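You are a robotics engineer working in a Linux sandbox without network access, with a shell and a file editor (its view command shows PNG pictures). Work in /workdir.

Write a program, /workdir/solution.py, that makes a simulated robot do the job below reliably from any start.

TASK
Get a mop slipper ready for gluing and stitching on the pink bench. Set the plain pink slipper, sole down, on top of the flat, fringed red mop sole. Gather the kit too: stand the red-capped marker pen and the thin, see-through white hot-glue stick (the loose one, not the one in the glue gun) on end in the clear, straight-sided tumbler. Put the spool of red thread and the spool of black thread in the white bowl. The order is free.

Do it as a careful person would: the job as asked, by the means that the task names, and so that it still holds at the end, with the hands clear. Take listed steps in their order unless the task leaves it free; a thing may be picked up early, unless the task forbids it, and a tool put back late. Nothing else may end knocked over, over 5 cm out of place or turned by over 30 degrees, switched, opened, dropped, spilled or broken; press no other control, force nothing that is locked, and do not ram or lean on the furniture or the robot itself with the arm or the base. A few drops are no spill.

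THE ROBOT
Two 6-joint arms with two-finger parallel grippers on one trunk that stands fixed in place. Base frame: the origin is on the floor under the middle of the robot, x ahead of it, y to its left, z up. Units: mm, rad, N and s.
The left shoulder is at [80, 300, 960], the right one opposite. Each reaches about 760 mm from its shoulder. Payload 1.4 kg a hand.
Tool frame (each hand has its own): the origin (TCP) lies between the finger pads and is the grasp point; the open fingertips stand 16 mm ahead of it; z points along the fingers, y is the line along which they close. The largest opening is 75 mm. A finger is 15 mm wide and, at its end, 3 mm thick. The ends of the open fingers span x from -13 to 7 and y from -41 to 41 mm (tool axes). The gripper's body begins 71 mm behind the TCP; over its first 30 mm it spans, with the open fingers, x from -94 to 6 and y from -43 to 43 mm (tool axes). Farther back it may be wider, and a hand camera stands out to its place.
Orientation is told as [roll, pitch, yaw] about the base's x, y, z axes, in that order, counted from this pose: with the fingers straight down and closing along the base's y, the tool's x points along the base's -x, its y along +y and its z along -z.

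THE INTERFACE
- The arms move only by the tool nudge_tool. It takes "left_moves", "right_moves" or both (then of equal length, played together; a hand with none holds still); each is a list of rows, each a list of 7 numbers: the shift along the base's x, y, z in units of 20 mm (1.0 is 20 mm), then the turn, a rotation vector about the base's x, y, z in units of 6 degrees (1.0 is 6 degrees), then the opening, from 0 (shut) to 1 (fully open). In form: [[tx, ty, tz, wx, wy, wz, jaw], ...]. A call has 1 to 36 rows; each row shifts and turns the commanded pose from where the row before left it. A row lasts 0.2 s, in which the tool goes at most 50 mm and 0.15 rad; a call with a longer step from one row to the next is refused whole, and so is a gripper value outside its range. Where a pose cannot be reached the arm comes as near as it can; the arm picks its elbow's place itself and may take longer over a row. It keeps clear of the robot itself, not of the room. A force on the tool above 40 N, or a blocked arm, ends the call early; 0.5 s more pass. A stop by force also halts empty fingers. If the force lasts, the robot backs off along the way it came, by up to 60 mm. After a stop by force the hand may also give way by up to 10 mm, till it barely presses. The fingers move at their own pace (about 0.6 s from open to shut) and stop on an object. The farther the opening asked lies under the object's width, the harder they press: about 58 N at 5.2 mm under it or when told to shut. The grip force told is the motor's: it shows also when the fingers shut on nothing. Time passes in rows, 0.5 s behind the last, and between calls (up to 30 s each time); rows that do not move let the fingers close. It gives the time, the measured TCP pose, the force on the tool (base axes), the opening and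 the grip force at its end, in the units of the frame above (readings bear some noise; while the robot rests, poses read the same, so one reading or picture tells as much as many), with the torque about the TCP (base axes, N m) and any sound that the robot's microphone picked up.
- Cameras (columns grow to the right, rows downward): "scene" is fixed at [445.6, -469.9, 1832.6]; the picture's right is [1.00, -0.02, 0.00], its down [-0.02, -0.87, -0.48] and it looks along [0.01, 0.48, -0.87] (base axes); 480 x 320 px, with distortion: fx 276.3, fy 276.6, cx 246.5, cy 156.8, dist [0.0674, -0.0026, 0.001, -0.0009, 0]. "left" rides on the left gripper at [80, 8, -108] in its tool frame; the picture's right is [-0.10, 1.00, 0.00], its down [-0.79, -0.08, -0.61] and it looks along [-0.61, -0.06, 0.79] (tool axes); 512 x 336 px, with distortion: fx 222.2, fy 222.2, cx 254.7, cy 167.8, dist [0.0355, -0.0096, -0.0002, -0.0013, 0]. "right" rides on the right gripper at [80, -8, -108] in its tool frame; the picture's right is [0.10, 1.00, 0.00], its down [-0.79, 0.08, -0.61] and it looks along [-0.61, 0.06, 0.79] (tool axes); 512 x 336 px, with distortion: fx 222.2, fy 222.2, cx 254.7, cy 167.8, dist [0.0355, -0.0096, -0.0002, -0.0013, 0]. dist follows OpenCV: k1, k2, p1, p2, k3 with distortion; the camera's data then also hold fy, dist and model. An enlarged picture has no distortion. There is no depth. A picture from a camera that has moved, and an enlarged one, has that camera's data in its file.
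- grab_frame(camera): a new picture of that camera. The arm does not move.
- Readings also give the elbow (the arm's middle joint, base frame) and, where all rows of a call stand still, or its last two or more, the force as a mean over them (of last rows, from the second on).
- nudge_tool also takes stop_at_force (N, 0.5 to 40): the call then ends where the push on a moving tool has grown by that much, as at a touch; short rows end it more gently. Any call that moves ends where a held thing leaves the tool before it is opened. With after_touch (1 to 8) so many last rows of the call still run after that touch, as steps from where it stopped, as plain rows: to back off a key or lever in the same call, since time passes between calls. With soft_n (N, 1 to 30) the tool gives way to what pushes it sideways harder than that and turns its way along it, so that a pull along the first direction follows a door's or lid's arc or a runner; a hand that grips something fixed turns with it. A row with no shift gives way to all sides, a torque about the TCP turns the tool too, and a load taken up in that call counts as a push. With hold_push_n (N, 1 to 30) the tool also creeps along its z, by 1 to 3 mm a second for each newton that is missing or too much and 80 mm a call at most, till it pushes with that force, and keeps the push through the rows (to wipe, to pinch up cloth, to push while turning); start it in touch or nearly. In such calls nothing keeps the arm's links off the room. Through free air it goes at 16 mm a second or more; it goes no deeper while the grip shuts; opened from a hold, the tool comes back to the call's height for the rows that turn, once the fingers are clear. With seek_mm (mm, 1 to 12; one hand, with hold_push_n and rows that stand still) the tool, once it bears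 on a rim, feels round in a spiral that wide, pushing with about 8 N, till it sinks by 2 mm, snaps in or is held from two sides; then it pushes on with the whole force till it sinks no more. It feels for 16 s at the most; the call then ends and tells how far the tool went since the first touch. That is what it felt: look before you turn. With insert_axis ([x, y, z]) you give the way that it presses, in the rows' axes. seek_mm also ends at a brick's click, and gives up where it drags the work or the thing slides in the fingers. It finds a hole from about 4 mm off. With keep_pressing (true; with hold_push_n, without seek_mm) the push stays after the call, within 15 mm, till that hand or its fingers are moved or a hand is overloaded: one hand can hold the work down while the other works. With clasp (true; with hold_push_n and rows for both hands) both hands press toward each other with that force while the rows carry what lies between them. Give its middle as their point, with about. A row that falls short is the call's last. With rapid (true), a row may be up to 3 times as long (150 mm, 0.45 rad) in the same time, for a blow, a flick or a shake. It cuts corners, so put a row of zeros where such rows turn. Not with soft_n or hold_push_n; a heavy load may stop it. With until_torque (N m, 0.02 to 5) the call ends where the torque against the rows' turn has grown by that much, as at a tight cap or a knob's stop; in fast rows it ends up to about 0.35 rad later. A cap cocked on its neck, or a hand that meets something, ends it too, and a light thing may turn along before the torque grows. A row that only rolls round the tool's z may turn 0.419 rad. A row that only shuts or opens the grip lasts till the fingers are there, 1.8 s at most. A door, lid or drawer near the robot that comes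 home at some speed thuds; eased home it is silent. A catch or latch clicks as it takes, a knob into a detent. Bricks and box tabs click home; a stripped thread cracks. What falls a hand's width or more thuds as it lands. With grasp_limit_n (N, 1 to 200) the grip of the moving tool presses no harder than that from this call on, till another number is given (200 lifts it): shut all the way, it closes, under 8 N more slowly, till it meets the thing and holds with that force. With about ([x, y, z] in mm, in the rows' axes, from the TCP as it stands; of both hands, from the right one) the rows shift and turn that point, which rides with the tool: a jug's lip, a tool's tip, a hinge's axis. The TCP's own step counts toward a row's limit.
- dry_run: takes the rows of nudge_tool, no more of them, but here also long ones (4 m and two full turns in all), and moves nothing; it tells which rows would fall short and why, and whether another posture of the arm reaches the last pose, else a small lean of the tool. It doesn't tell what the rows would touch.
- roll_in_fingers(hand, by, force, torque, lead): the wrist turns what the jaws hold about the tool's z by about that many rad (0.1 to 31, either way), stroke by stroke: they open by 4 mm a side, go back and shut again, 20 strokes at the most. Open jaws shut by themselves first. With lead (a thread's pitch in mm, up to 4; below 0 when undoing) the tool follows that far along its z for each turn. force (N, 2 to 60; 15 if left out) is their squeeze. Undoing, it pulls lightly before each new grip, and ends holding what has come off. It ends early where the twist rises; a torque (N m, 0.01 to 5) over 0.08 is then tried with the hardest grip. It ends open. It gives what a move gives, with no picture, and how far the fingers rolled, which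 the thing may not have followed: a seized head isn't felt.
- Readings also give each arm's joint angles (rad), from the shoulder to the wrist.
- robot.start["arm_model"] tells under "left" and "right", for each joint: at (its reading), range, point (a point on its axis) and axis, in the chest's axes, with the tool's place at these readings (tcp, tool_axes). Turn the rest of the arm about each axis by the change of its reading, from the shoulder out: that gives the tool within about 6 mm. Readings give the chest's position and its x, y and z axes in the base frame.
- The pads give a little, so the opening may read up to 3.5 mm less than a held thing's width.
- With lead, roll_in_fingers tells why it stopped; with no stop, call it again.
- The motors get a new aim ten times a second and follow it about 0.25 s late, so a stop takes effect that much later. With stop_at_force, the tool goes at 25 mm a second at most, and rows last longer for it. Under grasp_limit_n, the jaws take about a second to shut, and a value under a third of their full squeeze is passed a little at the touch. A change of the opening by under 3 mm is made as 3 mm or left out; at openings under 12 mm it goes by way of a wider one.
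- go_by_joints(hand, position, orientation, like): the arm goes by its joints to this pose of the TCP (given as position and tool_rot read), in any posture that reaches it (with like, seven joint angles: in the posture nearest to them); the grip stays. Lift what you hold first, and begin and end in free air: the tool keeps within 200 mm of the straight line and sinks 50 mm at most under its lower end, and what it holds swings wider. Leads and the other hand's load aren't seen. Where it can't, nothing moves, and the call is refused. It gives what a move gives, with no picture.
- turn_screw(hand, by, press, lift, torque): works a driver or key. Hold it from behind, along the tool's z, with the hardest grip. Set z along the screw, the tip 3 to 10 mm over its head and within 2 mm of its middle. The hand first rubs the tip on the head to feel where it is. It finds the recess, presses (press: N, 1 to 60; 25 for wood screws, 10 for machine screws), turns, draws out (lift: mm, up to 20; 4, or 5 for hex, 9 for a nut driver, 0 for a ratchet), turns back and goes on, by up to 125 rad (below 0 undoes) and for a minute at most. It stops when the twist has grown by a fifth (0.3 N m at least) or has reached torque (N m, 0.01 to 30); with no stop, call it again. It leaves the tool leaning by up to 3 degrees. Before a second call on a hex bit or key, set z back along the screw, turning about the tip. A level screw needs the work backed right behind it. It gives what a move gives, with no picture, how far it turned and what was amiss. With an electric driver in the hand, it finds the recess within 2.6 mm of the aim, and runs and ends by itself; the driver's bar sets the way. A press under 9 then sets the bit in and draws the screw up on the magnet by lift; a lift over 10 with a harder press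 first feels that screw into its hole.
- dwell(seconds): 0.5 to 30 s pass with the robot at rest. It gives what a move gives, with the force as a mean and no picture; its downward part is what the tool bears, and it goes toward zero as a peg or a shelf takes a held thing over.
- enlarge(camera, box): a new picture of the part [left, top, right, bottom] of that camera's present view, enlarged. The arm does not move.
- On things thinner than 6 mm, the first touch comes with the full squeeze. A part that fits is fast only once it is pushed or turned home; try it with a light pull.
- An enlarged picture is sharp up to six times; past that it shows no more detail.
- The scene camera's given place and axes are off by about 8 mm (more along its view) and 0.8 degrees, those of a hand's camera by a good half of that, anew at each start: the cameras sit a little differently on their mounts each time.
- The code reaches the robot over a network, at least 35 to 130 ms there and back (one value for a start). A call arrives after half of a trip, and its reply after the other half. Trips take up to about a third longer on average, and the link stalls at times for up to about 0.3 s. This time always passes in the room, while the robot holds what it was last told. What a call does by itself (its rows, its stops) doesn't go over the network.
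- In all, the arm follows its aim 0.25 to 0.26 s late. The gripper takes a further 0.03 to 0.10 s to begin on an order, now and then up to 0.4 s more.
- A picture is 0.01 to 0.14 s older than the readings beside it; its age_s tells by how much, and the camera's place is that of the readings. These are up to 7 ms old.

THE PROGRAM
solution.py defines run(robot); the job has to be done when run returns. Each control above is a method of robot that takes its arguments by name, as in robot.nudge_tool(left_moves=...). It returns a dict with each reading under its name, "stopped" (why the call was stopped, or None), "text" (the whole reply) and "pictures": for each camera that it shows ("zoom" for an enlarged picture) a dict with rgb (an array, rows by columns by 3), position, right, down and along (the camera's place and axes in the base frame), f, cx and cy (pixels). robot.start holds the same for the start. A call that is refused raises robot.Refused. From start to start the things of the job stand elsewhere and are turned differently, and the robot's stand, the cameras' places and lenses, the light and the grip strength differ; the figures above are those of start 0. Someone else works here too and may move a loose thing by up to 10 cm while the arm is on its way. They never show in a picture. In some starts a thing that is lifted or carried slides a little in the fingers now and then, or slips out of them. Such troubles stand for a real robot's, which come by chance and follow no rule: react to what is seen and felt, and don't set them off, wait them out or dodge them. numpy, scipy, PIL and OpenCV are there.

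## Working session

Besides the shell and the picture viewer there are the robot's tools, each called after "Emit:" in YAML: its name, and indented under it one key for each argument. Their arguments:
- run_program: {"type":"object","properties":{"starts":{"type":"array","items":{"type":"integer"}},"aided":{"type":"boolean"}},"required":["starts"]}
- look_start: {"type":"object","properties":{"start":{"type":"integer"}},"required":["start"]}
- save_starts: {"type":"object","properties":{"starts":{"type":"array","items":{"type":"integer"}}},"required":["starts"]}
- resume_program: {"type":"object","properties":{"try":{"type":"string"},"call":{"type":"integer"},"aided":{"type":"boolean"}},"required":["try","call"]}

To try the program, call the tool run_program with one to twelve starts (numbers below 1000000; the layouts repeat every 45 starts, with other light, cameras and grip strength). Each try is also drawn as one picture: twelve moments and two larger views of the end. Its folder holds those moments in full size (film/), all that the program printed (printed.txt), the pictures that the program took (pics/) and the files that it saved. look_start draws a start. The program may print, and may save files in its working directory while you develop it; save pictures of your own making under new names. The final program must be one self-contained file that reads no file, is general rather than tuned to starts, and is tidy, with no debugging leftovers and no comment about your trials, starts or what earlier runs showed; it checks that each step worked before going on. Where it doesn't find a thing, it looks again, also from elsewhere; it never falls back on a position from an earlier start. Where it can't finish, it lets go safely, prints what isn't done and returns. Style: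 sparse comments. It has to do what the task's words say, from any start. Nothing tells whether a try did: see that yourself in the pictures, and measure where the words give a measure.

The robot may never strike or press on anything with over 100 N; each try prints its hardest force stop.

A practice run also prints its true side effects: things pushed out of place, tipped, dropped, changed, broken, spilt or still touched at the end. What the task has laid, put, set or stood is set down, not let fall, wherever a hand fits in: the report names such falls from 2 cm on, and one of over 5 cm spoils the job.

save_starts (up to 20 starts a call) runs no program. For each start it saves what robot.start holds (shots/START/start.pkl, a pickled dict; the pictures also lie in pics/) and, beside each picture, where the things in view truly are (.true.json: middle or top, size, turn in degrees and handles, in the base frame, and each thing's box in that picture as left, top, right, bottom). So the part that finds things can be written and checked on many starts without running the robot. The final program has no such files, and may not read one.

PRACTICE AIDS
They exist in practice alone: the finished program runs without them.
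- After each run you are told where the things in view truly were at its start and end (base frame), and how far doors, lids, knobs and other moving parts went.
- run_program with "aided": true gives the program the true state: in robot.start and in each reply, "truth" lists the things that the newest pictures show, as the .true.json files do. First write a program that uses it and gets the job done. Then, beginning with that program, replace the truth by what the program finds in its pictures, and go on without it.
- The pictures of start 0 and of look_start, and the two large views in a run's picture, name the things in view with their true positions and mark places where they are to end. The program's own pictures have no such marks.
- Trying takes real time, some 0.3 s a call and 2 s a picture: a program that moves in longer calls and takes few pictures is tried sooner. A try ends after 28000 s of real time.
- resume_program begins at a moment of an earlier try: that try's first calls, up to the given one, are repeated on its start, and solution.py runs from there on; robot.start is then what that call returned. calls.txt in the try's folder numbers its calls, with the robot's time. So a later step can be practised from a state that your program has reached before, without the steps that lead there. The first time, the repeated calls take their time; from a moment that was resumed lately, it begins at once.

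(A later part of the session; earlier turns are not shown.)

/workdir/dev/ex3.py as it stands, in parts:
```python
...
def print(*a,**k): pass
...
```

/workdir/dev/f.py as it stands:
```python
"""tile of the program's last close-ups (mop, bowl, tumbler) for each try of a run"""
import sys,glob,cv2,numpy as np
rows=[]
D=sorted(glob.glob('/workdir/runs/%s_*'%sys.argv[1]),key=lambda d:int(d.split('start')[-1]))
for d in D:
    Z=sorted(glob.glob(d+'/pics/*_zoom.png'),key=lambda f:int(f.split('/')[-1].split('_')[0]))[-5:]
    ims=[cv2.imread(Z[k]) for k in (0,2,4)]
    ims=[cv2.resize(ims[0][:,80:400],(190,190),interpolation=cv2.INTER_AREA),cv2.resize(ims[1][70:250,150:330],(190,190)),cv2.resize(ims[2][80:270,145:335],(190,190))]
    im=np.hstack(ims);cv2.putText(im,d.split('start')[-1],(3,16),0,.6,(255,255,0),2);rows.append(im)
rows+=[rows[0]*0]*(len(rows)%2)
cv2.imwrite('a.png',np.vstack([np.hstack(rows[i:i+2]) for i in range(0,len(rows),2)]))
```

Emit:
run_program:
  starts: [6750,6754,6758,6762,6766,6770,6774,6778,6782,6786,6789,6793]

```text
start 6750: the program ran to its end; ended at 324 s after 181 calls; force stops 0; side effects: none; picture: runs/055_start6750/film.png
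truly, at the start (base frame, mm): thread spool middle [632.0, -146.0, 821.0], turned -132.0 degrees; white bowl middle [646.0, 20.0, 831.0], turned -93.0 degrees; thread spool middle [533.0, -158.0, 821.0], turned 48.0 degrees; glue stick middle [495.0, -76.0, 803.0], turned 118.0 degrees; tumbler middle [589.0, -334.0, 855.0], turned -174.0 degrees; marker pen middle [501.0, -317.0, 809.0], turned -83.0 degrees; right-foot plain slipper middle [562.0, 221.0, 834.0], turned -9.0 degrees; mop sole middle [599.0, 494.0, 808.0], turned 83.0 degrees; craft drawer middle [670.0, 300.0, 673.0], slid to 0.0 (shut 0.0, open 340.0); mending drawer middle [670.0, -233.0, 673.0], slid to 0.0 (shut 0.0, open 340.0)
truly, at the end (base frame, mm): thread spool middle [656.0, 38.0, 828.0], turned -114.0 degrees; white bowl middle [646.0, 20.0, 831.0], turned -93.0 degrees; thread spool middle [633.0, 13.0, 828.0], turned 71.0 degrees; tumbler middle [589.0, -334.0, 855.0], turned -174.0 degrees; marker pen middle [584.0, -324.0, 876.0], turned -4.0 degrees; right-foot plain slipper middle [598.0, 492.0, 850.0], turned 83.0 degrees; mop sole middle [599.0, 494.0, 808.0], turned 83.0 degrees
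truly, parts that move: craft drawer slides from 0 (shut) to 340 (open) mm: 0 at the start, 0 to 0 on the way, 0 at the end; mending drawer slides from 0 (shut) to 340 (open) mm: 0 at the start, 0 to 0 on the way, 0 at the end; glue gun trigger slides from 0 (shut) to 14 (open) mm: -0 at the start, -0 to -0 on the way, -0 at the end; glue gun switch slides from 0 (shut) to 12 (open) mm: 0 at the start, 0 to 0 on the way, 0 at the end; loaded glue stick slides from 0 (shut) to 80 (open) mm: 0 at the start, 0 to 0 on the way, 0 at the end

start 6754: the program ran to its end; ended at 373 s after 206 calls; force stops 0; side effects: none; picture: runs/055_start6754/film.png
truly, at the start (base frame, mm): thread spool middle [767.0, -121.0, 821.0], turned 149.0 degrees; white bowl middle [630.0, 0.0, 831.0], turned 166.0 degrees; thread spool middle [560.0, -135.0, 821.0], turned -133.0 degrees; glue stick middle [504.0, -206.0, 803.0], turned 180.0 degrees; tumbler middle [638.0, -196.0, 855.0], turned 169.0 degrees; marker pen middle [645.0, -320.0, 809.0], turned 0.0 degrees; right-foot plain slipper middle [600.0, 161.0, 834.0], turned 0.0 degrees; mop sole middle [637.0, 417.0, 808.0], turned -170.0 degrees; mending drawer middle [670.0, -283.0, 673.0], slid to 0.0 (shut 0.0, open 340.0); craft drawer middle [670.0, 250.0, 673.0], slid to 0.0 (shut 0.0, open 340.0)
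truly, at the end (base frame, mm): thread spool middle [619.0, -20.0, 830.0], turned -170.0 degrees; white bowl middle [630.0, 0.0, 831.0], turned 166.0 degrees; thread spool middle [652.0, -3.0, 828.0], turned -125.0 degrees; tumbler middle [638.0, -196.0, 855.0], turned 169.0 degrees; marker pen middle [634.0, -190.0, 876.0], turned -17.0 degrees; right-foot plain slipper middle [632.0, 415.0, 850.0], turned 8.0 degrees; mop sole middle [637.0, 417.0, 808.0], turned -170.0 degrees
truly, parts that move: mending drawer slides from 0 (shut) to 340 (open) mm: 0 at the start, 0 to 0 on the way, 0 at the end; craft drawer slides from 0 (shut) to 340 (open) mm: 0 at the start, 0 to 0 on the way, 0 at the end; glue gun trigger slides from 0 (shut) to 14 (open) mm: -0 at the start, -0 to -0 on the way, -0 at the end; loaded glue stick slides from 0 (shut) to 80 (open) mm: 0 at the start, 0 to 0 on the way, 0 at the end; glue gun switch slides from 0 (shut) to 12 (open) mm: 0 at the start, 0 to 0 on the way, 0 at the end

start 6758: the program ran to its end; ended at 337 s after 186 calls; force stops 0; side effects: none; picture: runs/055_start6758/film.png
truly, at the start (base frame, mm): thread spool middle [739.0, -226.0, 821.0], turned 150.0 degrees; white bowl middle [540.0, -20.0, 831.0], turned 0.0 degrees; thread spool middle [645.0, -236.0, 821.0], turned 137.0 degrees; glue stick middle [490.0, -160.0, 803.0], turned 90.0 degrees; tumbler middle [680.0, -367.0, 855.0], turned -96.0 degrees; marker pen middle [523.0, -299.0, 809.0], turned 87.0 degrees; right-foot plain slipper middle [565.0, 143.0, 834.0], turned 173.0 degrees; mop sole middle [623.0, 372.0, 808.0], turned 153.0 degrees; mending drawer middle [670.0, -283.0, 673.0], slid to 0.0 (shut 0.0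, open 340.0); craft drawer middle [670.0, 250.0, 673.0], slid to 0.0 (shut 0.0, open 340.0)
truly, at the end (base frame, mm): thread spool middle [553.0, -15.0, 828.0], turned 173.0 degrees; white bowl middle [540.0, -20.0, 831.0], turned 0.0 degrees; thread spool middle [525.0, -31.0, 828.0], turned 161.0 degrees; glue stick middle [665.0, -373.0, 857.0], turned -10.0 degrees; tumbler middle [680.0, -367.0, 855.0], turned -96.0 degrees; marker pen middle [685.0, -355.0, 876.0], turned 1.0 degrees; right-foot plain slipper middle [620.0, 372.0, 850.0], turned 154.0 degrees; mop sole middle [623.0, 372.0, 808.0], turned 153.0 degrees
truly, parts that move: mending drawer slides from 0 (shut) to 340 (open) mm: 0 at the start, 0 to 0 on the way, 0 at the end; craft drawer slides from 0 (shut) to 340 (open) mm: 0 at the start, 0 to 0 on the way, 0 at the end; glue gun trigger slides from 0 (shut) to 14 (open) mm: -0 at the start, -0 to -0 on the way, -0 at the end; loaded glue stick slides from 0 (shut) to 80 (open) mm: 0 at the start, 0 to 0 on the way, 0 at the end; glue gun switch slides from 0 (shut) to 12 (open) mm: 0 at the start, 0 to 0 on the way, 0 at the end

start 6762: the program ran to its end; ended at 334 s after 191 calls; force stops 0; side effects: none; picture: runs/055_start6762/film.png
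truly, at the start (base frame, mm): thread spool middle [728.0, -6.0, 821.0], turned -103.0 degrees; white bowl middle [540.0, 30.0, 831.0], turned 0.0 degrees; thread spool middle [554.0, -232.0, 821.0], turned 144.0 degrees; glue stick middle [490.0, -110.0, 803.0], turned 90.0 degrees; tumbler middle [643.0, -170.0, 855.0], turned 162.0 degrees; marker pen middle [501.0, -315.0, 809.0], turned -1.0 degrees; right-foot plain slipper middle [698.0, 182.0, 834.0], turned 175.0 degrees; mop sole middle [699.0, 411.0, 808.0], turned 157.0 degrees; craft drawer middle [670.0, 300.0, 673.0], slid to 0.0 (shut 0.0, open 340.0); mending drawer middle [670.0, -233.0, 673.0], slid to 0.0 (shut 0.0, open 340.0)
truly, at the end (base frame, mm): thread spool middle [517.0, 30.0, 828.0], turned -104.0 degrees; white bowl middle [540.0, 30.0, 831.0], turned 0.0 degrees; thread spool middle [556.0, 39.0, 828.0], turned 170.0 degrees; glue stick middle [651.0, -162.0, 855.0], turned -106.0 degrees; tumbler middle [643.0, -170.0, 855.0], turned 163.0 degrees; marker pen middle [633.0, -168.0, 877.0], turned -25.0 degrees; right-foot plain slipper middle [689.0, 412.0, 850.0], turned 158.0 degrees; mop sole middle [699.0, 411.0, 808.0], turned 157.0 degrees
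truly, parts that move: craft drawer slides from 0 (shut) to 340 (open) mm: 0 at the start, 0 to 0 on the way, 0 at the end; mending drawer slides from 0 (shut) to 340 (open) mm: 0 at the start, 0 to 0 on the way, 0 at the end; glue gun trigger slides from 0 (shut) to 14 (open) mm: -0 at the start, -0 to -0 on the way, -0 at the end; loaded glue stick slides from 0 (shut) to 80 (open) mm: 0 at the start, 0 to 0 on the way, 0 at the end

start 6766: the program ran to its end; ended at 479 s after 255 calls; force stops 0; side effects: none; picture: runs/055_start6766/film.png
truly, at the start (base frame, mm): thread spool middle [713.0, -162.0, 821.0], turned -32.0 degrees; white bowl middle [535.0, 50.0, 831.0], turned 74.0 degrees; thread spool middle [675.0, -52.0, 821.0], turned -13.0 degrees; glue stick middle [480.0, -151.0, 803.0], turned 72.0 degrees; tumbler middle [633.0, -165.0, 855.0], turned 89.0 degrees; marker pen middle [594.0, -356.0, 809.0], turned -165.0 degrees; right-foot plain slipper middle [600.0, 211.0, 834.0], turned 0.0 degrees; mop sole middle [537.0, 448.0, 808.0], turned -89.0 degrees; craft drawer middle [670.0, 300.0, 673.0], slid to 0.0 (shut 0.0, open 340.0); mending drawer middle [670.0, -233.0, 673.0], slid to 0.0 (shut 0.0, open 340.0)
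truly, at the end (base frame, mm): thread spool middle [541.0, 29.0, 830.0], turned 20.0 degrees; white bowl middle [535.0, 50.0, 831.0], turned 74.0 degrees; thread spool middle [551.0, 62.0, 828.0], turned 12.0 degrees; glue stick middle [647.0, -164.0, 856.0], turned -140.0 degrees; tumbler middle [633.0, -165.0, 855.0], turned 89.0 degrees; marker pen middle [621.0, -161.0, 877.0], turned -20.0 degrees; right-foot plain slipper middle [533.0, 448.0, 850.0], turned 88.0 degrees; mop sole middle [537.0, 448.0, 808.0], turned -89.0 degrees
truly, parts that move: craft drawer slides from 0 (shut) to 340 (open) mm: 0 at the start, 0 to 0 on the way, 0 at the end; mending drawer slides from 0 (shut) to 340 (open) mm: 0 at the start, 0 to 0 on the way, 0 at the end; glue gun trigger slides from 0 (shut) to 14 (open) mm: -0 at the start, -0 to -0 on the way, -0 at the end; glue gun switch slides from 0 (shut) to 12 (open) mm: 0 at the start, 0 to 0 on the way, 0 at the end; loaded glue stick slides from 0 (shut) to 80 (open) mm: 0 at the start, 0 to 0 on the way, 0 at the end

start 6770: the program ran to its end; ended at 330 s after 186 calls; force stops 0; side effects: none; picture: runs/055_start6770/film.png
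truly, at the start (base frame, mm): thread spool middle [659.0, -106.0, 821.0], turned -153.0 degrees; white bowl middle [533.0, -42.0, 831.0], turned -87.0 degrees; thread spool middle [679.0, -275.0, 821.0], turned 37.0 degrees; glue stick middle [486.0, -177.0, 803.0], turned 167.0 degrees; tumbler middle [555.0, -260.0, 855.0], turned 114.0 degrees; marker pen middle [612.0, -386.0, 809.0], turned 164.0 degrees; right-foot plain slipper middle [636.0, 164.0, 834.0], turned 3.0 degrees; mop sole middle [644.0, 382.0, 808.0], turned 177.0 degrees; mending drawer middle [670.0, -333.0, 673.0], slid to 0.0 (shut 0.0, open 340.0); craft drawer middle [670.0, 200.0, 673.0], slid to 0.0 (shut 0.0, open 340.0)
truly, at the end (base frame, mm): thread spool middle [551.0, -41.0, 828.0], turned -107.0 degrees; white bowl middle [533.0, -42.0, 831.0], turned -87.0 degrees; thread spool middle [515.0, -54.0, 828.0], turned 18.0 degrees; glue stick middle [548.0, -276.0, 858.0], turned -140.0 degrees; tumbler middle [555.0, -260.0, 855.0], turned 114.0 degrees; marker pen middle [550.0, -254.0, 877.0], turned -119.0 degrees; right-foot plain slipper middle [643.0, 381.0, 850.0], turned -4.0 degrees; mop sole middle [644.0, 382.0, 808.0], turned 177.0 degrees
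truly, parts that move: mending drawer slides from 0 (shut) to 340 (open) mm: 0 at the start, 0 to 0 on the way, 0 at the end; craft drawer slides from 0 (shut) to 340 (open) mm: 0 at the start, 0 to 0 on the way, 0 at the end; glue gun trigger slides from 0 (shut) to 14 (open) mm: -0 at the start, -0 to -0 on the way, -0 at the end; loaded glue stick slides from 0 (shut) to 80 (open) mm: 0 at the start, 0 to 0 on the way, 0 at the end

start 6774: the program ran to its end; ended at 317 s after 178 calls; force stops 0; side effects: none; picture: runs/055_start6774/film.png
truly, at the start (base frame, mm): thread spool middle [635.0, -171.0, 821.0], turned 141.0 degrees; white bowl middle [505.0, 6.0, 831.0], turned -2.0 degrees; thread spool middle [681.0, -177.0, 821.0], turned -89.0 degrees; glue stick middle [532.0, -266.0, 803.0], turned 39.0 degrees; tumbler middle [743.0, -250.0, 855.0], turned -20.0 degrees; marker pen middle [526.0, -414.0, 809.0], turned 176.0 degrees; right-foot plain slipper middle [553.0, 202.0, 834.0], turned 167.0 degrees; mop sole middle [689.0, 410.0, 808.0], turned -175.0 degrees; mending drawer middle [670.0, -283.0, 673.0], slid to 0.0 (shut 0.0, open 340.0); craft drawer middle [670.0, 250.0, 673.0], slid to 0.0 (shut 0.0, open 340.0)
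truly, at the end (base frame, mm): thread spool middle [518.0, 13.0, 828.0], turned 172.0 degrees; white bowl middle [505.0, 6.0, 831.0], turned -2.0 degrees; thread spool middle [492.0, -4.0, 828.0], turned -66.0 degrees; tumbler middle [743.0, -250.0, 855.0], turned -20.0 degrees; marker pen middle [734.0, -251.0, 876.0], turned 46.0 degrees; right-foot plain slipper middle [683.0, 409.0, 850.0], turned -175.0 degrees; mop sole middle [689.0, 410.0, 808.0], turned -175.0 degrees
truly, parts that move: mending drawer slides from 0 (shut) to 340 (open) mm: 0 at the start, 0 to 0 on the way, 0 at the end; craft drawer slides from 0 (shut) to 340 (open) mm: 0 at the start, 0 to 0 on the way, 0 at the end; glue gun trigger slides from 0 (shut) to 14 (open) mm: -0 at the start, -0 to -0 on the way, -0 at the end; loaded glue stick slides from 0 (shut) to 80 (open) mm: 0 at the start, 0 to 0 on the way, 0 at the end; glue gun switch slides from 0 (shut) to 12 (open) mm: 0 at the start, 0 to 0 on the way, 0 at the end

start 6778: the program ran to its end; ended at 383 s after 185 calls; force stops 0; side effects: none; picture: runs/055_start6778/film.png
truly, at the start (base frame, mm): thread spool middle [681.0, -111.0, 821.0], turned 2.0 degrees; white bowl middle [569.0, 15.0, 831.0], turned 2.0 degrees; thread spool middle [707.0, -54.0, 821.0], turned 31.0 degrees; glue stick middle [548.0, -139.0, 803.0], turned -89.0 degrees; tumbler middle [654.0, -222.0, 855.0], turned -81.0 degrees; marker pen middle [572.0, -350.0, 809.0], turned -101.0 degrees; right-foot plain slipper middle [650.0, 161.0, 834.0], turned 0.0 degrees; mop sole middle [731.0, 422.0, 808.0], turned -1.0 degrees; mending drawer middle [720.0, -283.0, 673.0], slid to 0.0 (shut 0.0, open 340.0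); craft drawer middle [720.0, 250.0, 673.0], slid to 0.0 (shut 0.0, open 340.0)
truly, at the end (base frame, mm): thread spool middle [587.0, 25.0, 828.0], turned 26.0 degrees; white bowl middle [569.0, 15.0, 831.0], turned 2.0 degrees; thread spool middle [559.0, 9.0, 828.0], turned 23.0 degrees; tumbler middle [654.0, -222.0, 855.0], turned -81.0 degrees; marker pen middle [649.0, -214.0, 877.0], turned -53.0 degrees; right-foot plain slipper middle [728.0, 422.0, 850.0], turned -1.0 degrees; mop sole middle [731.0, 422.0, 808.0], turned -1.0 degrees
truly, parts that move: mending drawer slides from 0 (shut) to 340 (open) mm: 0 at the start, 0 to 0 on the way, 0 at the end; craft drawer slides from 0 (shut) to 340 (open) mm: 0 at the start, 0 to 0 on the way, 0 at the end; glue gun trigger slides from 0 (shut) to 14 (open) mm: -0 at the start, -0 to -0 on the way, -0 at the end; glue gun switch slides from 0 (shut) to 12 (open) mm: 0 at the start, 0 to 0 on the way, 0 at the end

start 6782: the program ran to its end; ended at 322 s after 181 calls; force stops 0; side effects: none; picture: runs/055_start6782/film.png
truly, at the start (base frame, mm): thread spool middle [769.0, -244.0, 821.0], turned -14.0 degrees; white bowl middle [540.0, -70.0, 831.0], turned 0.0 degrees; thread spool middle [668.0, -265.0, 821.0], turned 88.0 degrees; glue stick middle [478.0, -275.0, 803.0], turned 121.0 degrees; tumbler middle [587.0, -407.0, 855.0], turned 33.0 degrees; marker pen middle [574.0, -256.0, 809.0], turned 49.0 degrees; right-foot plain slipper middle [569.0, 72.0, 834.0], turned 1.0 degrees; mop sole middle [710.0, 257.0, 808.0], turned 178.0 degrees; mending drawer middle [670.0, -333.0, 673.0], slid to 0.0 (shut 0.0, open 340.0); craft drawer middle [670.0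, 200.0, 673.0], slid to 0.0 (shut 0.0, open 340.0)
truly, at the end (base frame, mm): thread spool middle [550.0, -50.0, 828.0], turned -12.0 degrees; white bowl middle [540.0, -70.0, 831.0], turned 0.0 degrees; thread spool middle [522.0, -78.0, 828.0], turned 120.0 degrees; tumbler middle [587.0, -407.0, 855.0], turned 34.0 degrees; marker pen middle [584.0, -396.0, 877.0], turned 30.0 degrees; right-foot plain slipper middle [712.0, 261.0, 850.0], turned -2.0 degrees; mop sole middle [710.0, 257.0, 808.0], turned 178.0 degrees
truly, parts that move: mending drawer slides from 0 (shut) to 340 (open) mm: 0 at the start, 0 to 0 on the way, 0 at the end; craft drawer slides from 0 (shut) to 340 (open) mm: 0 at the start, 0 to 0 on the way, 0 at the end; glue gun trigger slides from 0 (shut) to 14 (open) mm: -0 at the start, -0 to -0 on the way, -0 at the end; loaded glue stick slides from 0 (shut) to 80 (open) mm: 0 at the start, 0 to 0 on the way, 0 at the end; glue gun switch slides from 0 (shut) to 12 (open) mm: 0 at the start, 0 to 0 on the way, 0 at the end

start 6786: the program ran to its end; ended at 328 s after 182 calls; force stops 0; side effects: none; picture: runs/055_start6786/film.png
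truly, at the start (base frame, mm): thread spool middle [701.0, -95.0, 821.0], turned 62.0 degrees; white bowl middle [569.0, -16.0, 831.0], turned 3.0 degrees; thread spool middle [651.0, -131.0, 821.0], turned -88.0 degrees; glue stick middle [506.0, -165.0, 803.0], turned -63.0 degrees; tumbler middle [574.0, -305.0, 855.0], turned -56.0 degrees; marker pen middle [500.0, -300.0, 809.0], turned 90.0 degrees; right-foot plain slipper middle [619.0, 141.0, 834.0], turned -177.0 degrees; mop sole middle [746.0, 413.0, 808.0], turned -174.0 degrees; mending drawer middle [670.0, -283.0, 673.0], slid to 0.0 (shut 0.0, open 340.0); craft drawer middle [670.0, 250.0, 673.0], slid to 0.0 (shut 0.0, open 340.0)
truly, at the end (base frame, mm): thread spool middle [585.0, -9.0, 828.0], turned 54.0 degrees; white bowl middle [569.0, -16.0, 831.0], turned 3.0 degrees; thread spool middle [552.0, -26.0, 828.0], turned -86.0 degrees; tumbler middle [574.0, -305.0, 855.0], turned -56.0 degrees; marker pen middle [569.0, -312.0, 877.0], turned 54.0 degrees; right-foot plain slipper middle [747.0, 411.0, 850.0], turned -175.0 degrees; mop sole middle [746.0, 413.0, 808.0], turned -174.0 degrees
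truly, parts that move: mending drawer slides from 0 (shut) to 340 (open) mm: 0 at the start, 0 to 0 on the way, 0 at the end; craft drawer slides from 0 (shut) to 340 (open) mm: 0 at the start, 0 to 0 on the way, 0 at the end; glue gun trigger slides from 0 (shut) to 14 (open) mm: -0 at the start, -0 to -0 on the way, -0 at the end; glue gun switch slides from 0 (shut) to 12 (open) mm: 0 at the start, 0 to 0 on the way, 0 at the end

start 6789: the program ran to its end; ended at 403 s after 226 calls; force stops 0; side effects: none; picture: runs/055_start6789/film.png
truly, at the start (base frame, mm): thread spool middle [764.0, -13.0, 821.0], turned -22.0 degrees; white bowl middle [521.0, 82.0, 831.0], turned 87.0 degrees; thread spool middle [542.0, -188.0, 821.0], turned 112.0 degrees; glue stick middle [466.0, -164.0, 803.0], turned 77.0 degrees; tumbler middle [674.0, -95.0, 855.0], turned -120.0 degrees; marker pen middle [523.0, -300.0, 809.0], turned 57.0 degrees; right-foot plain slipper middle [600.0, 261.0, 834.0], turned 0.0 degrees; mop sole middle [583.0, 486.0, 808.0], turned 2.0 degrees; craft drawer middle [670.0, 350.0, 673.0], slid to 0.0 (shut 0.0, open 340.0); mending drawer middle [670.0, -183.0, 673.0], slid to 0.0 (shut 0.0, open 340.0)
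truly, at the end (base frame, mm): thread spool middle [512.0, 75.0, 821.0], turned 83.0 degrees; white bowl middle [521.0, 82.0, 831.0], turned 87.0 degrees; thread spool middle [528.0, 101.0, 828.0], turned 139.0 degrees; glue stick middle [684.0, -87.0, 856.0], turned -117.0 degrees; tumbler middle [674.0, -95.0, 855.0], turned -120.0 degrees; marker pen middle [667.0, -91.0, 876.0], turned -6.0 degrees; right-foot plain slipper middle [583.0, 485.0, 850.0], turned 2.0 degrees; mop sole middle [584.0, 485.0, 808.0], turned 2.0 degrees
truly, parts that move: craft drawer slides from 0 (shut) to 340 (open) mm: 0 at the start, 0 to 0 on the way, 0 at the end; mending drawer slides from 0 (shut) to 340 (open) mm: 0 at the start, 0 to 0 on the way, 0 at the end; glue gun trigger slides from 0 (shut) to 14 (open) mm: -0 at the start, -0 to -0 on the way, -0 at the end; loaded glue stick slides from 0 (shut) to 80 (open) mm: 0 at the start, 0 to 0 on the way, 0 at the end

start 6793: the program ran to its end; ended at 322 s after 180 calls; force stops 0; side effects: none; picture: runs/055_start6793/film.png
truly, at the start (base frame, mm): thread spool middle [717.0, -204.0, 821.0], turned -179.0 degrees; white bowl middle [645.0, -62.0, 831.0], turned 28.0 degrees; thread spool middle [466.0, -289.0, 821.0], turned -92.0 degrees; glue stick middle [490.0, -210.0, 803.0], turned 90.0 degrees; tumbler middle [715.0, -318.0, 855.0], turned -133.0 degrees; marker pen middle [527.0, -324.0, 809.0], turned 97.0 degrees; right-foot plain slipper middle [591.0, 108.0, 834.0], turned 179.0 degrees; mop sole middle [565.0, 409.0, 808.0], turned 106.0 degrees; mending drawer middle [670.0, -333.0, 673.0], slid to 0.0 (shut 0.0, open 340.0); craft drawer middle [670.0, 200.0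, 673.0], slid to 0.0 (shut 0.0, open 340.0)
truly, at the end (base frame, mm): thread spool middle [660.0, -57.0, 828.0], turned -167.0 degrees; white bowl middle [645.0, -62.0, 831.0], turned 28.0 degrees; thread spool middle [628.0, -72.0, 828.0], turned -70.0 degrees; tumbler middle [715.0, -318.0, 855.0], turned -133.0 degrees; marker pen middle [713.0, -306.0, 876.0], turned -1.0 degrees; right-foot plain slipper middle [561.0, 409.0, 850.0], turned 107.0 degrees; mop sole middle [566.0, 409.0, 808.0], turned 105.0 degrees
truly, parts that move: mending drawer slides from 0 (shut) to 340 (open) mm: 0 at the start, 0 to 0 on the way, 0 at the end; craft drawer slides from 0 (shut) to 340 (open) mm: 0 at the start, 0 to 0 on the way, 0 at the end; glue gun trigger slides from 0 (shut) to 14 (open) mm: -0 at the start, -0 to -0 on the way, -0 at the end; loaded glue stick slides from 0 (shut) to 80 (open) mm: 0 at the start, 0 to 0 on the way, 0 at the end; glue gun switch slides from 0 (shut) to 12 (open) mm: 0 at the start, 0 to 0 on the way, 0 at the end
```

```bash
cd /workdir/dev; python3 f.py 055; cat ../runs/055_*/printed.txt
```

```text
(no output)
```

View /workdir/dev/a.png

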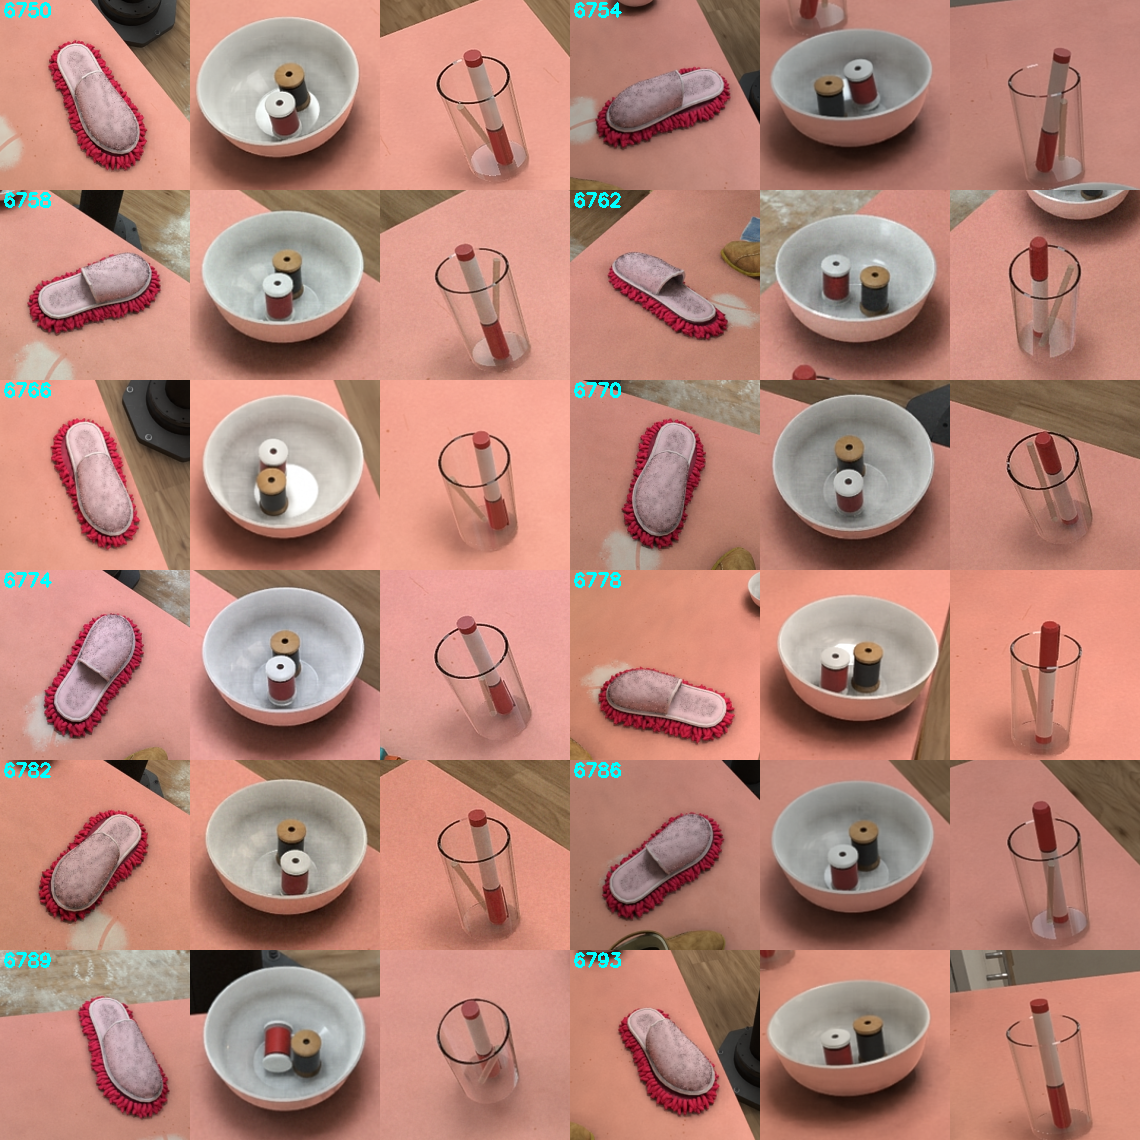

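```bash
cd /workdir/dev; cat > tb.py <<'EOF'
import sys,glob,cv2,numpy as np
ims=[]
for r in sys.argv[1:]:
    Z=sorted(glob.glob(f'/workdir/runs/{r}/pics/*_zoom.png'),key=lambda f:int(f.split('/')[-1].split('_')[0]))
    ims.append(cv2.resize(cv2.imread(Z[-1])[110:280,185:315],None,fx=3,fy=3,interpolation=cv2.INTER_CUBIC))
cv2.imwrite('a.png',np.hstack(ims))
EOF
python3 tb.py 055_start6774 055_start6793
```

```text
(no output)
```

View /workdir/dev/a.png

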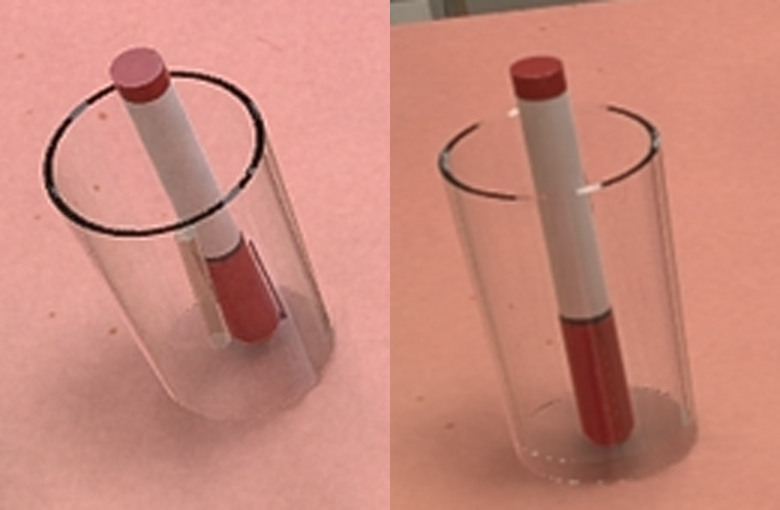

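```bash
cd /workdir/dev; ls ../runs/055_start6793/film | tail -4; python3 - <<'EOF'
import cv2,glob,numpy as np
im=cv2.imread('/workdir/runs/055_start6793/film.png')[600:,:640]
F=sorted(glob.glob('/workdir/runs/055_start6793/film/*.png'))
Z=sorted(glob.glob('/workdir/runs/055_start6793/pics/*_zoom.png'))
a=cv2.imread(F[-1]); print(a.shape,[z[-12:] for z in Z[-12:]])
cv2.imwrite('a.png',np.hstack([cv2.resize(a,(int(a.shape[1]*640/a.shape[0]),640),interpolation=cv2.INTER_CUBIC),cv2.resize(cv2.imread(Z[-11])[:,140:340],None,fx=2,fy=2,interpolation=cv2.INTER_CUBIC)]))
EOF
```

```text
08_193s.png
09_232s.png
10_281s.png
11_322s.png
(400, 640, 3) ['173_zoom.png', '179_zoom.png', '183_zoom.png', '187_zoom.png', '197_zoom.png', '200_zoom.png', '206_zoom.png', '207_zoom.png', '208_zoom.png', '209_zoom.png', '210_zoom.png', '211_zoom.png']
```

View /workdir/dev/a.png

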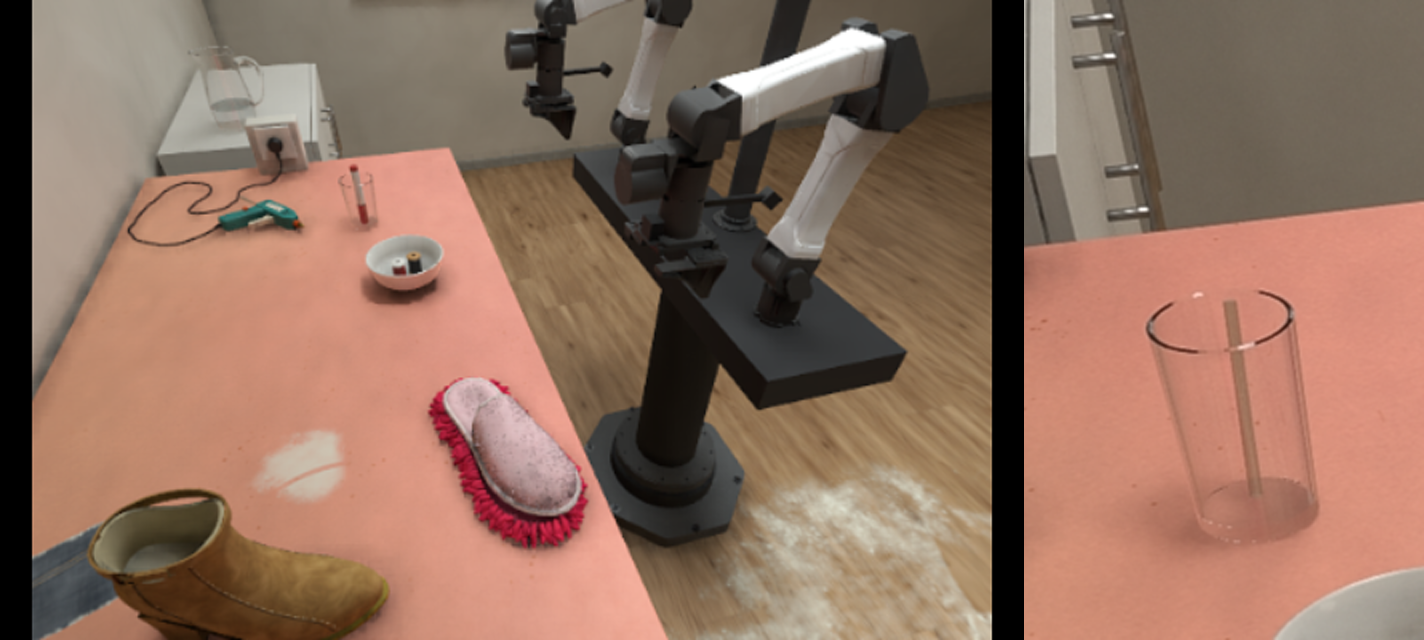

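```bash
cd /workdir && cmp solution.py solution_055.py.bak && echo same && python -m py_compile solution.py && wc -l solution.py && grep -nE "open\(|np\.load|pickle|imread|imwrite|truth|\.save\(" solution.py; grep -n "print(" solution.py; grep -nE "^\s*#|  # " solution.py | head -60; ls -d */055* 2>/dev/null | head -20
```

```text
same
1702 solution.py
1702:            print(f'Not done: the {thing.name} is not in its place ({GOALS[thing.name]}).')
21:# ---------------------------------------------------------------- geometry and kinematics
154:# ---------------------------------------------------------------- shapes
156:# Colours as multiples of the bench's own.
194:    shadow = 0.0        # the contact shadow swallows edges lower than this
195:    steepness = 0.0     # the least slope of a line of sight along which the outline is sharp
310:# Outlines as (x, left edge, right edge), the toe toward +x.
338:# On end, the stick catches less light.
342:# ---------------------------------------------------------------- seeing
446:        # One side of a thin thing is no different from any other straight edge.
557:        self.proof = {'glue stick': .68, 'tumbler': .36}.get(name, .55)     # the support that a sighting needs
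558:        self.known = False      # it lies in the open and its place is in the map
559:        self.stowed = None      # its pose in the bowl or the tumbler, from the middle of that vessel
560:        self.witnesses = set()  # the cameras (and fingers) that have found it at its last place
561:        self.phantoms = []      # places where it only seemed to be
573:    # Per arm: six joint offsets, three more that show only at full stretch, a shift, and its camera's twist.
587:        self.front = 420.0      # the bench's near edge
720:        # A shift that all the things share looks like the opposite shift of the camera.
814:        # The rim and the walls are left out, and so is the marker's lower half, which reflections hide.
861:# ---------------------------------------------------------------- moving
877:        self.jaw = self.opening = self.WIDEST   # the gap asked for, and the one before the last grip
878:        self.held = self.grip = None    # the thing in the fingers, and its pose in the tool's axes
920:            # Near full stretch, a millimetre of reach is degrees at the elbow.
944:            # Down at a thing, a little too low is better than a correction that overshoots.
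955:        # An arm that is aimed higher than it stands may creep up meanwhile.
966:# ---------------------------------------------------------------- planning
1026:        self.favoured = None    # the pose that a plan under way keeps to, unless another is clearly better
1037:        # The wrist's motor dips when the hand leans inward.
1095:            # The slipper has upright sides only at the back of its vamp.
1135:        # The first pen keeps to one side, and the second to where there is most room.
1247:        # The tips have to touch before the fingers' thicker backs do, or the thing tips and slips away.
1251:        # The fingers' edges slide over a flat top, so they have to catch its far rim.
1256:        # Drawn sideways, a thing may topple and roll, which at the edge of reach would lose it.
1262:            # What is drawn falls behind the fingers.
1278:            # The marker comes last, as it stands out of the tumbler.
1298:                # What is held may pivot between the pads on the way.
1313:# ---------------------------------------------------------------- the job
1316:    # Vantage points of the right hand (x, y, z, pitch, roll); the left hand's are mirrored.
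1329:        self.inspected = False  # nothing has been handled since the last look at the whole result
1334:    # ---- looking
1436:        # What is found first sets the camera's scale right, which brings out the rest.
1489:    # ---- handling
1508:            # A doubt that a look from afar has once cleared up is put down to glare or a hidden view.
runs/055_start6750
runs/055_start6754
runs/055_start6758
runs/055_start6762
runs/055_start6766
runs/055_start6770
runs/055_start6774
runs/055_start6778
runs/055_start6782
runs/055_start6786
runs/055_start6789
runs/055_start6793
```

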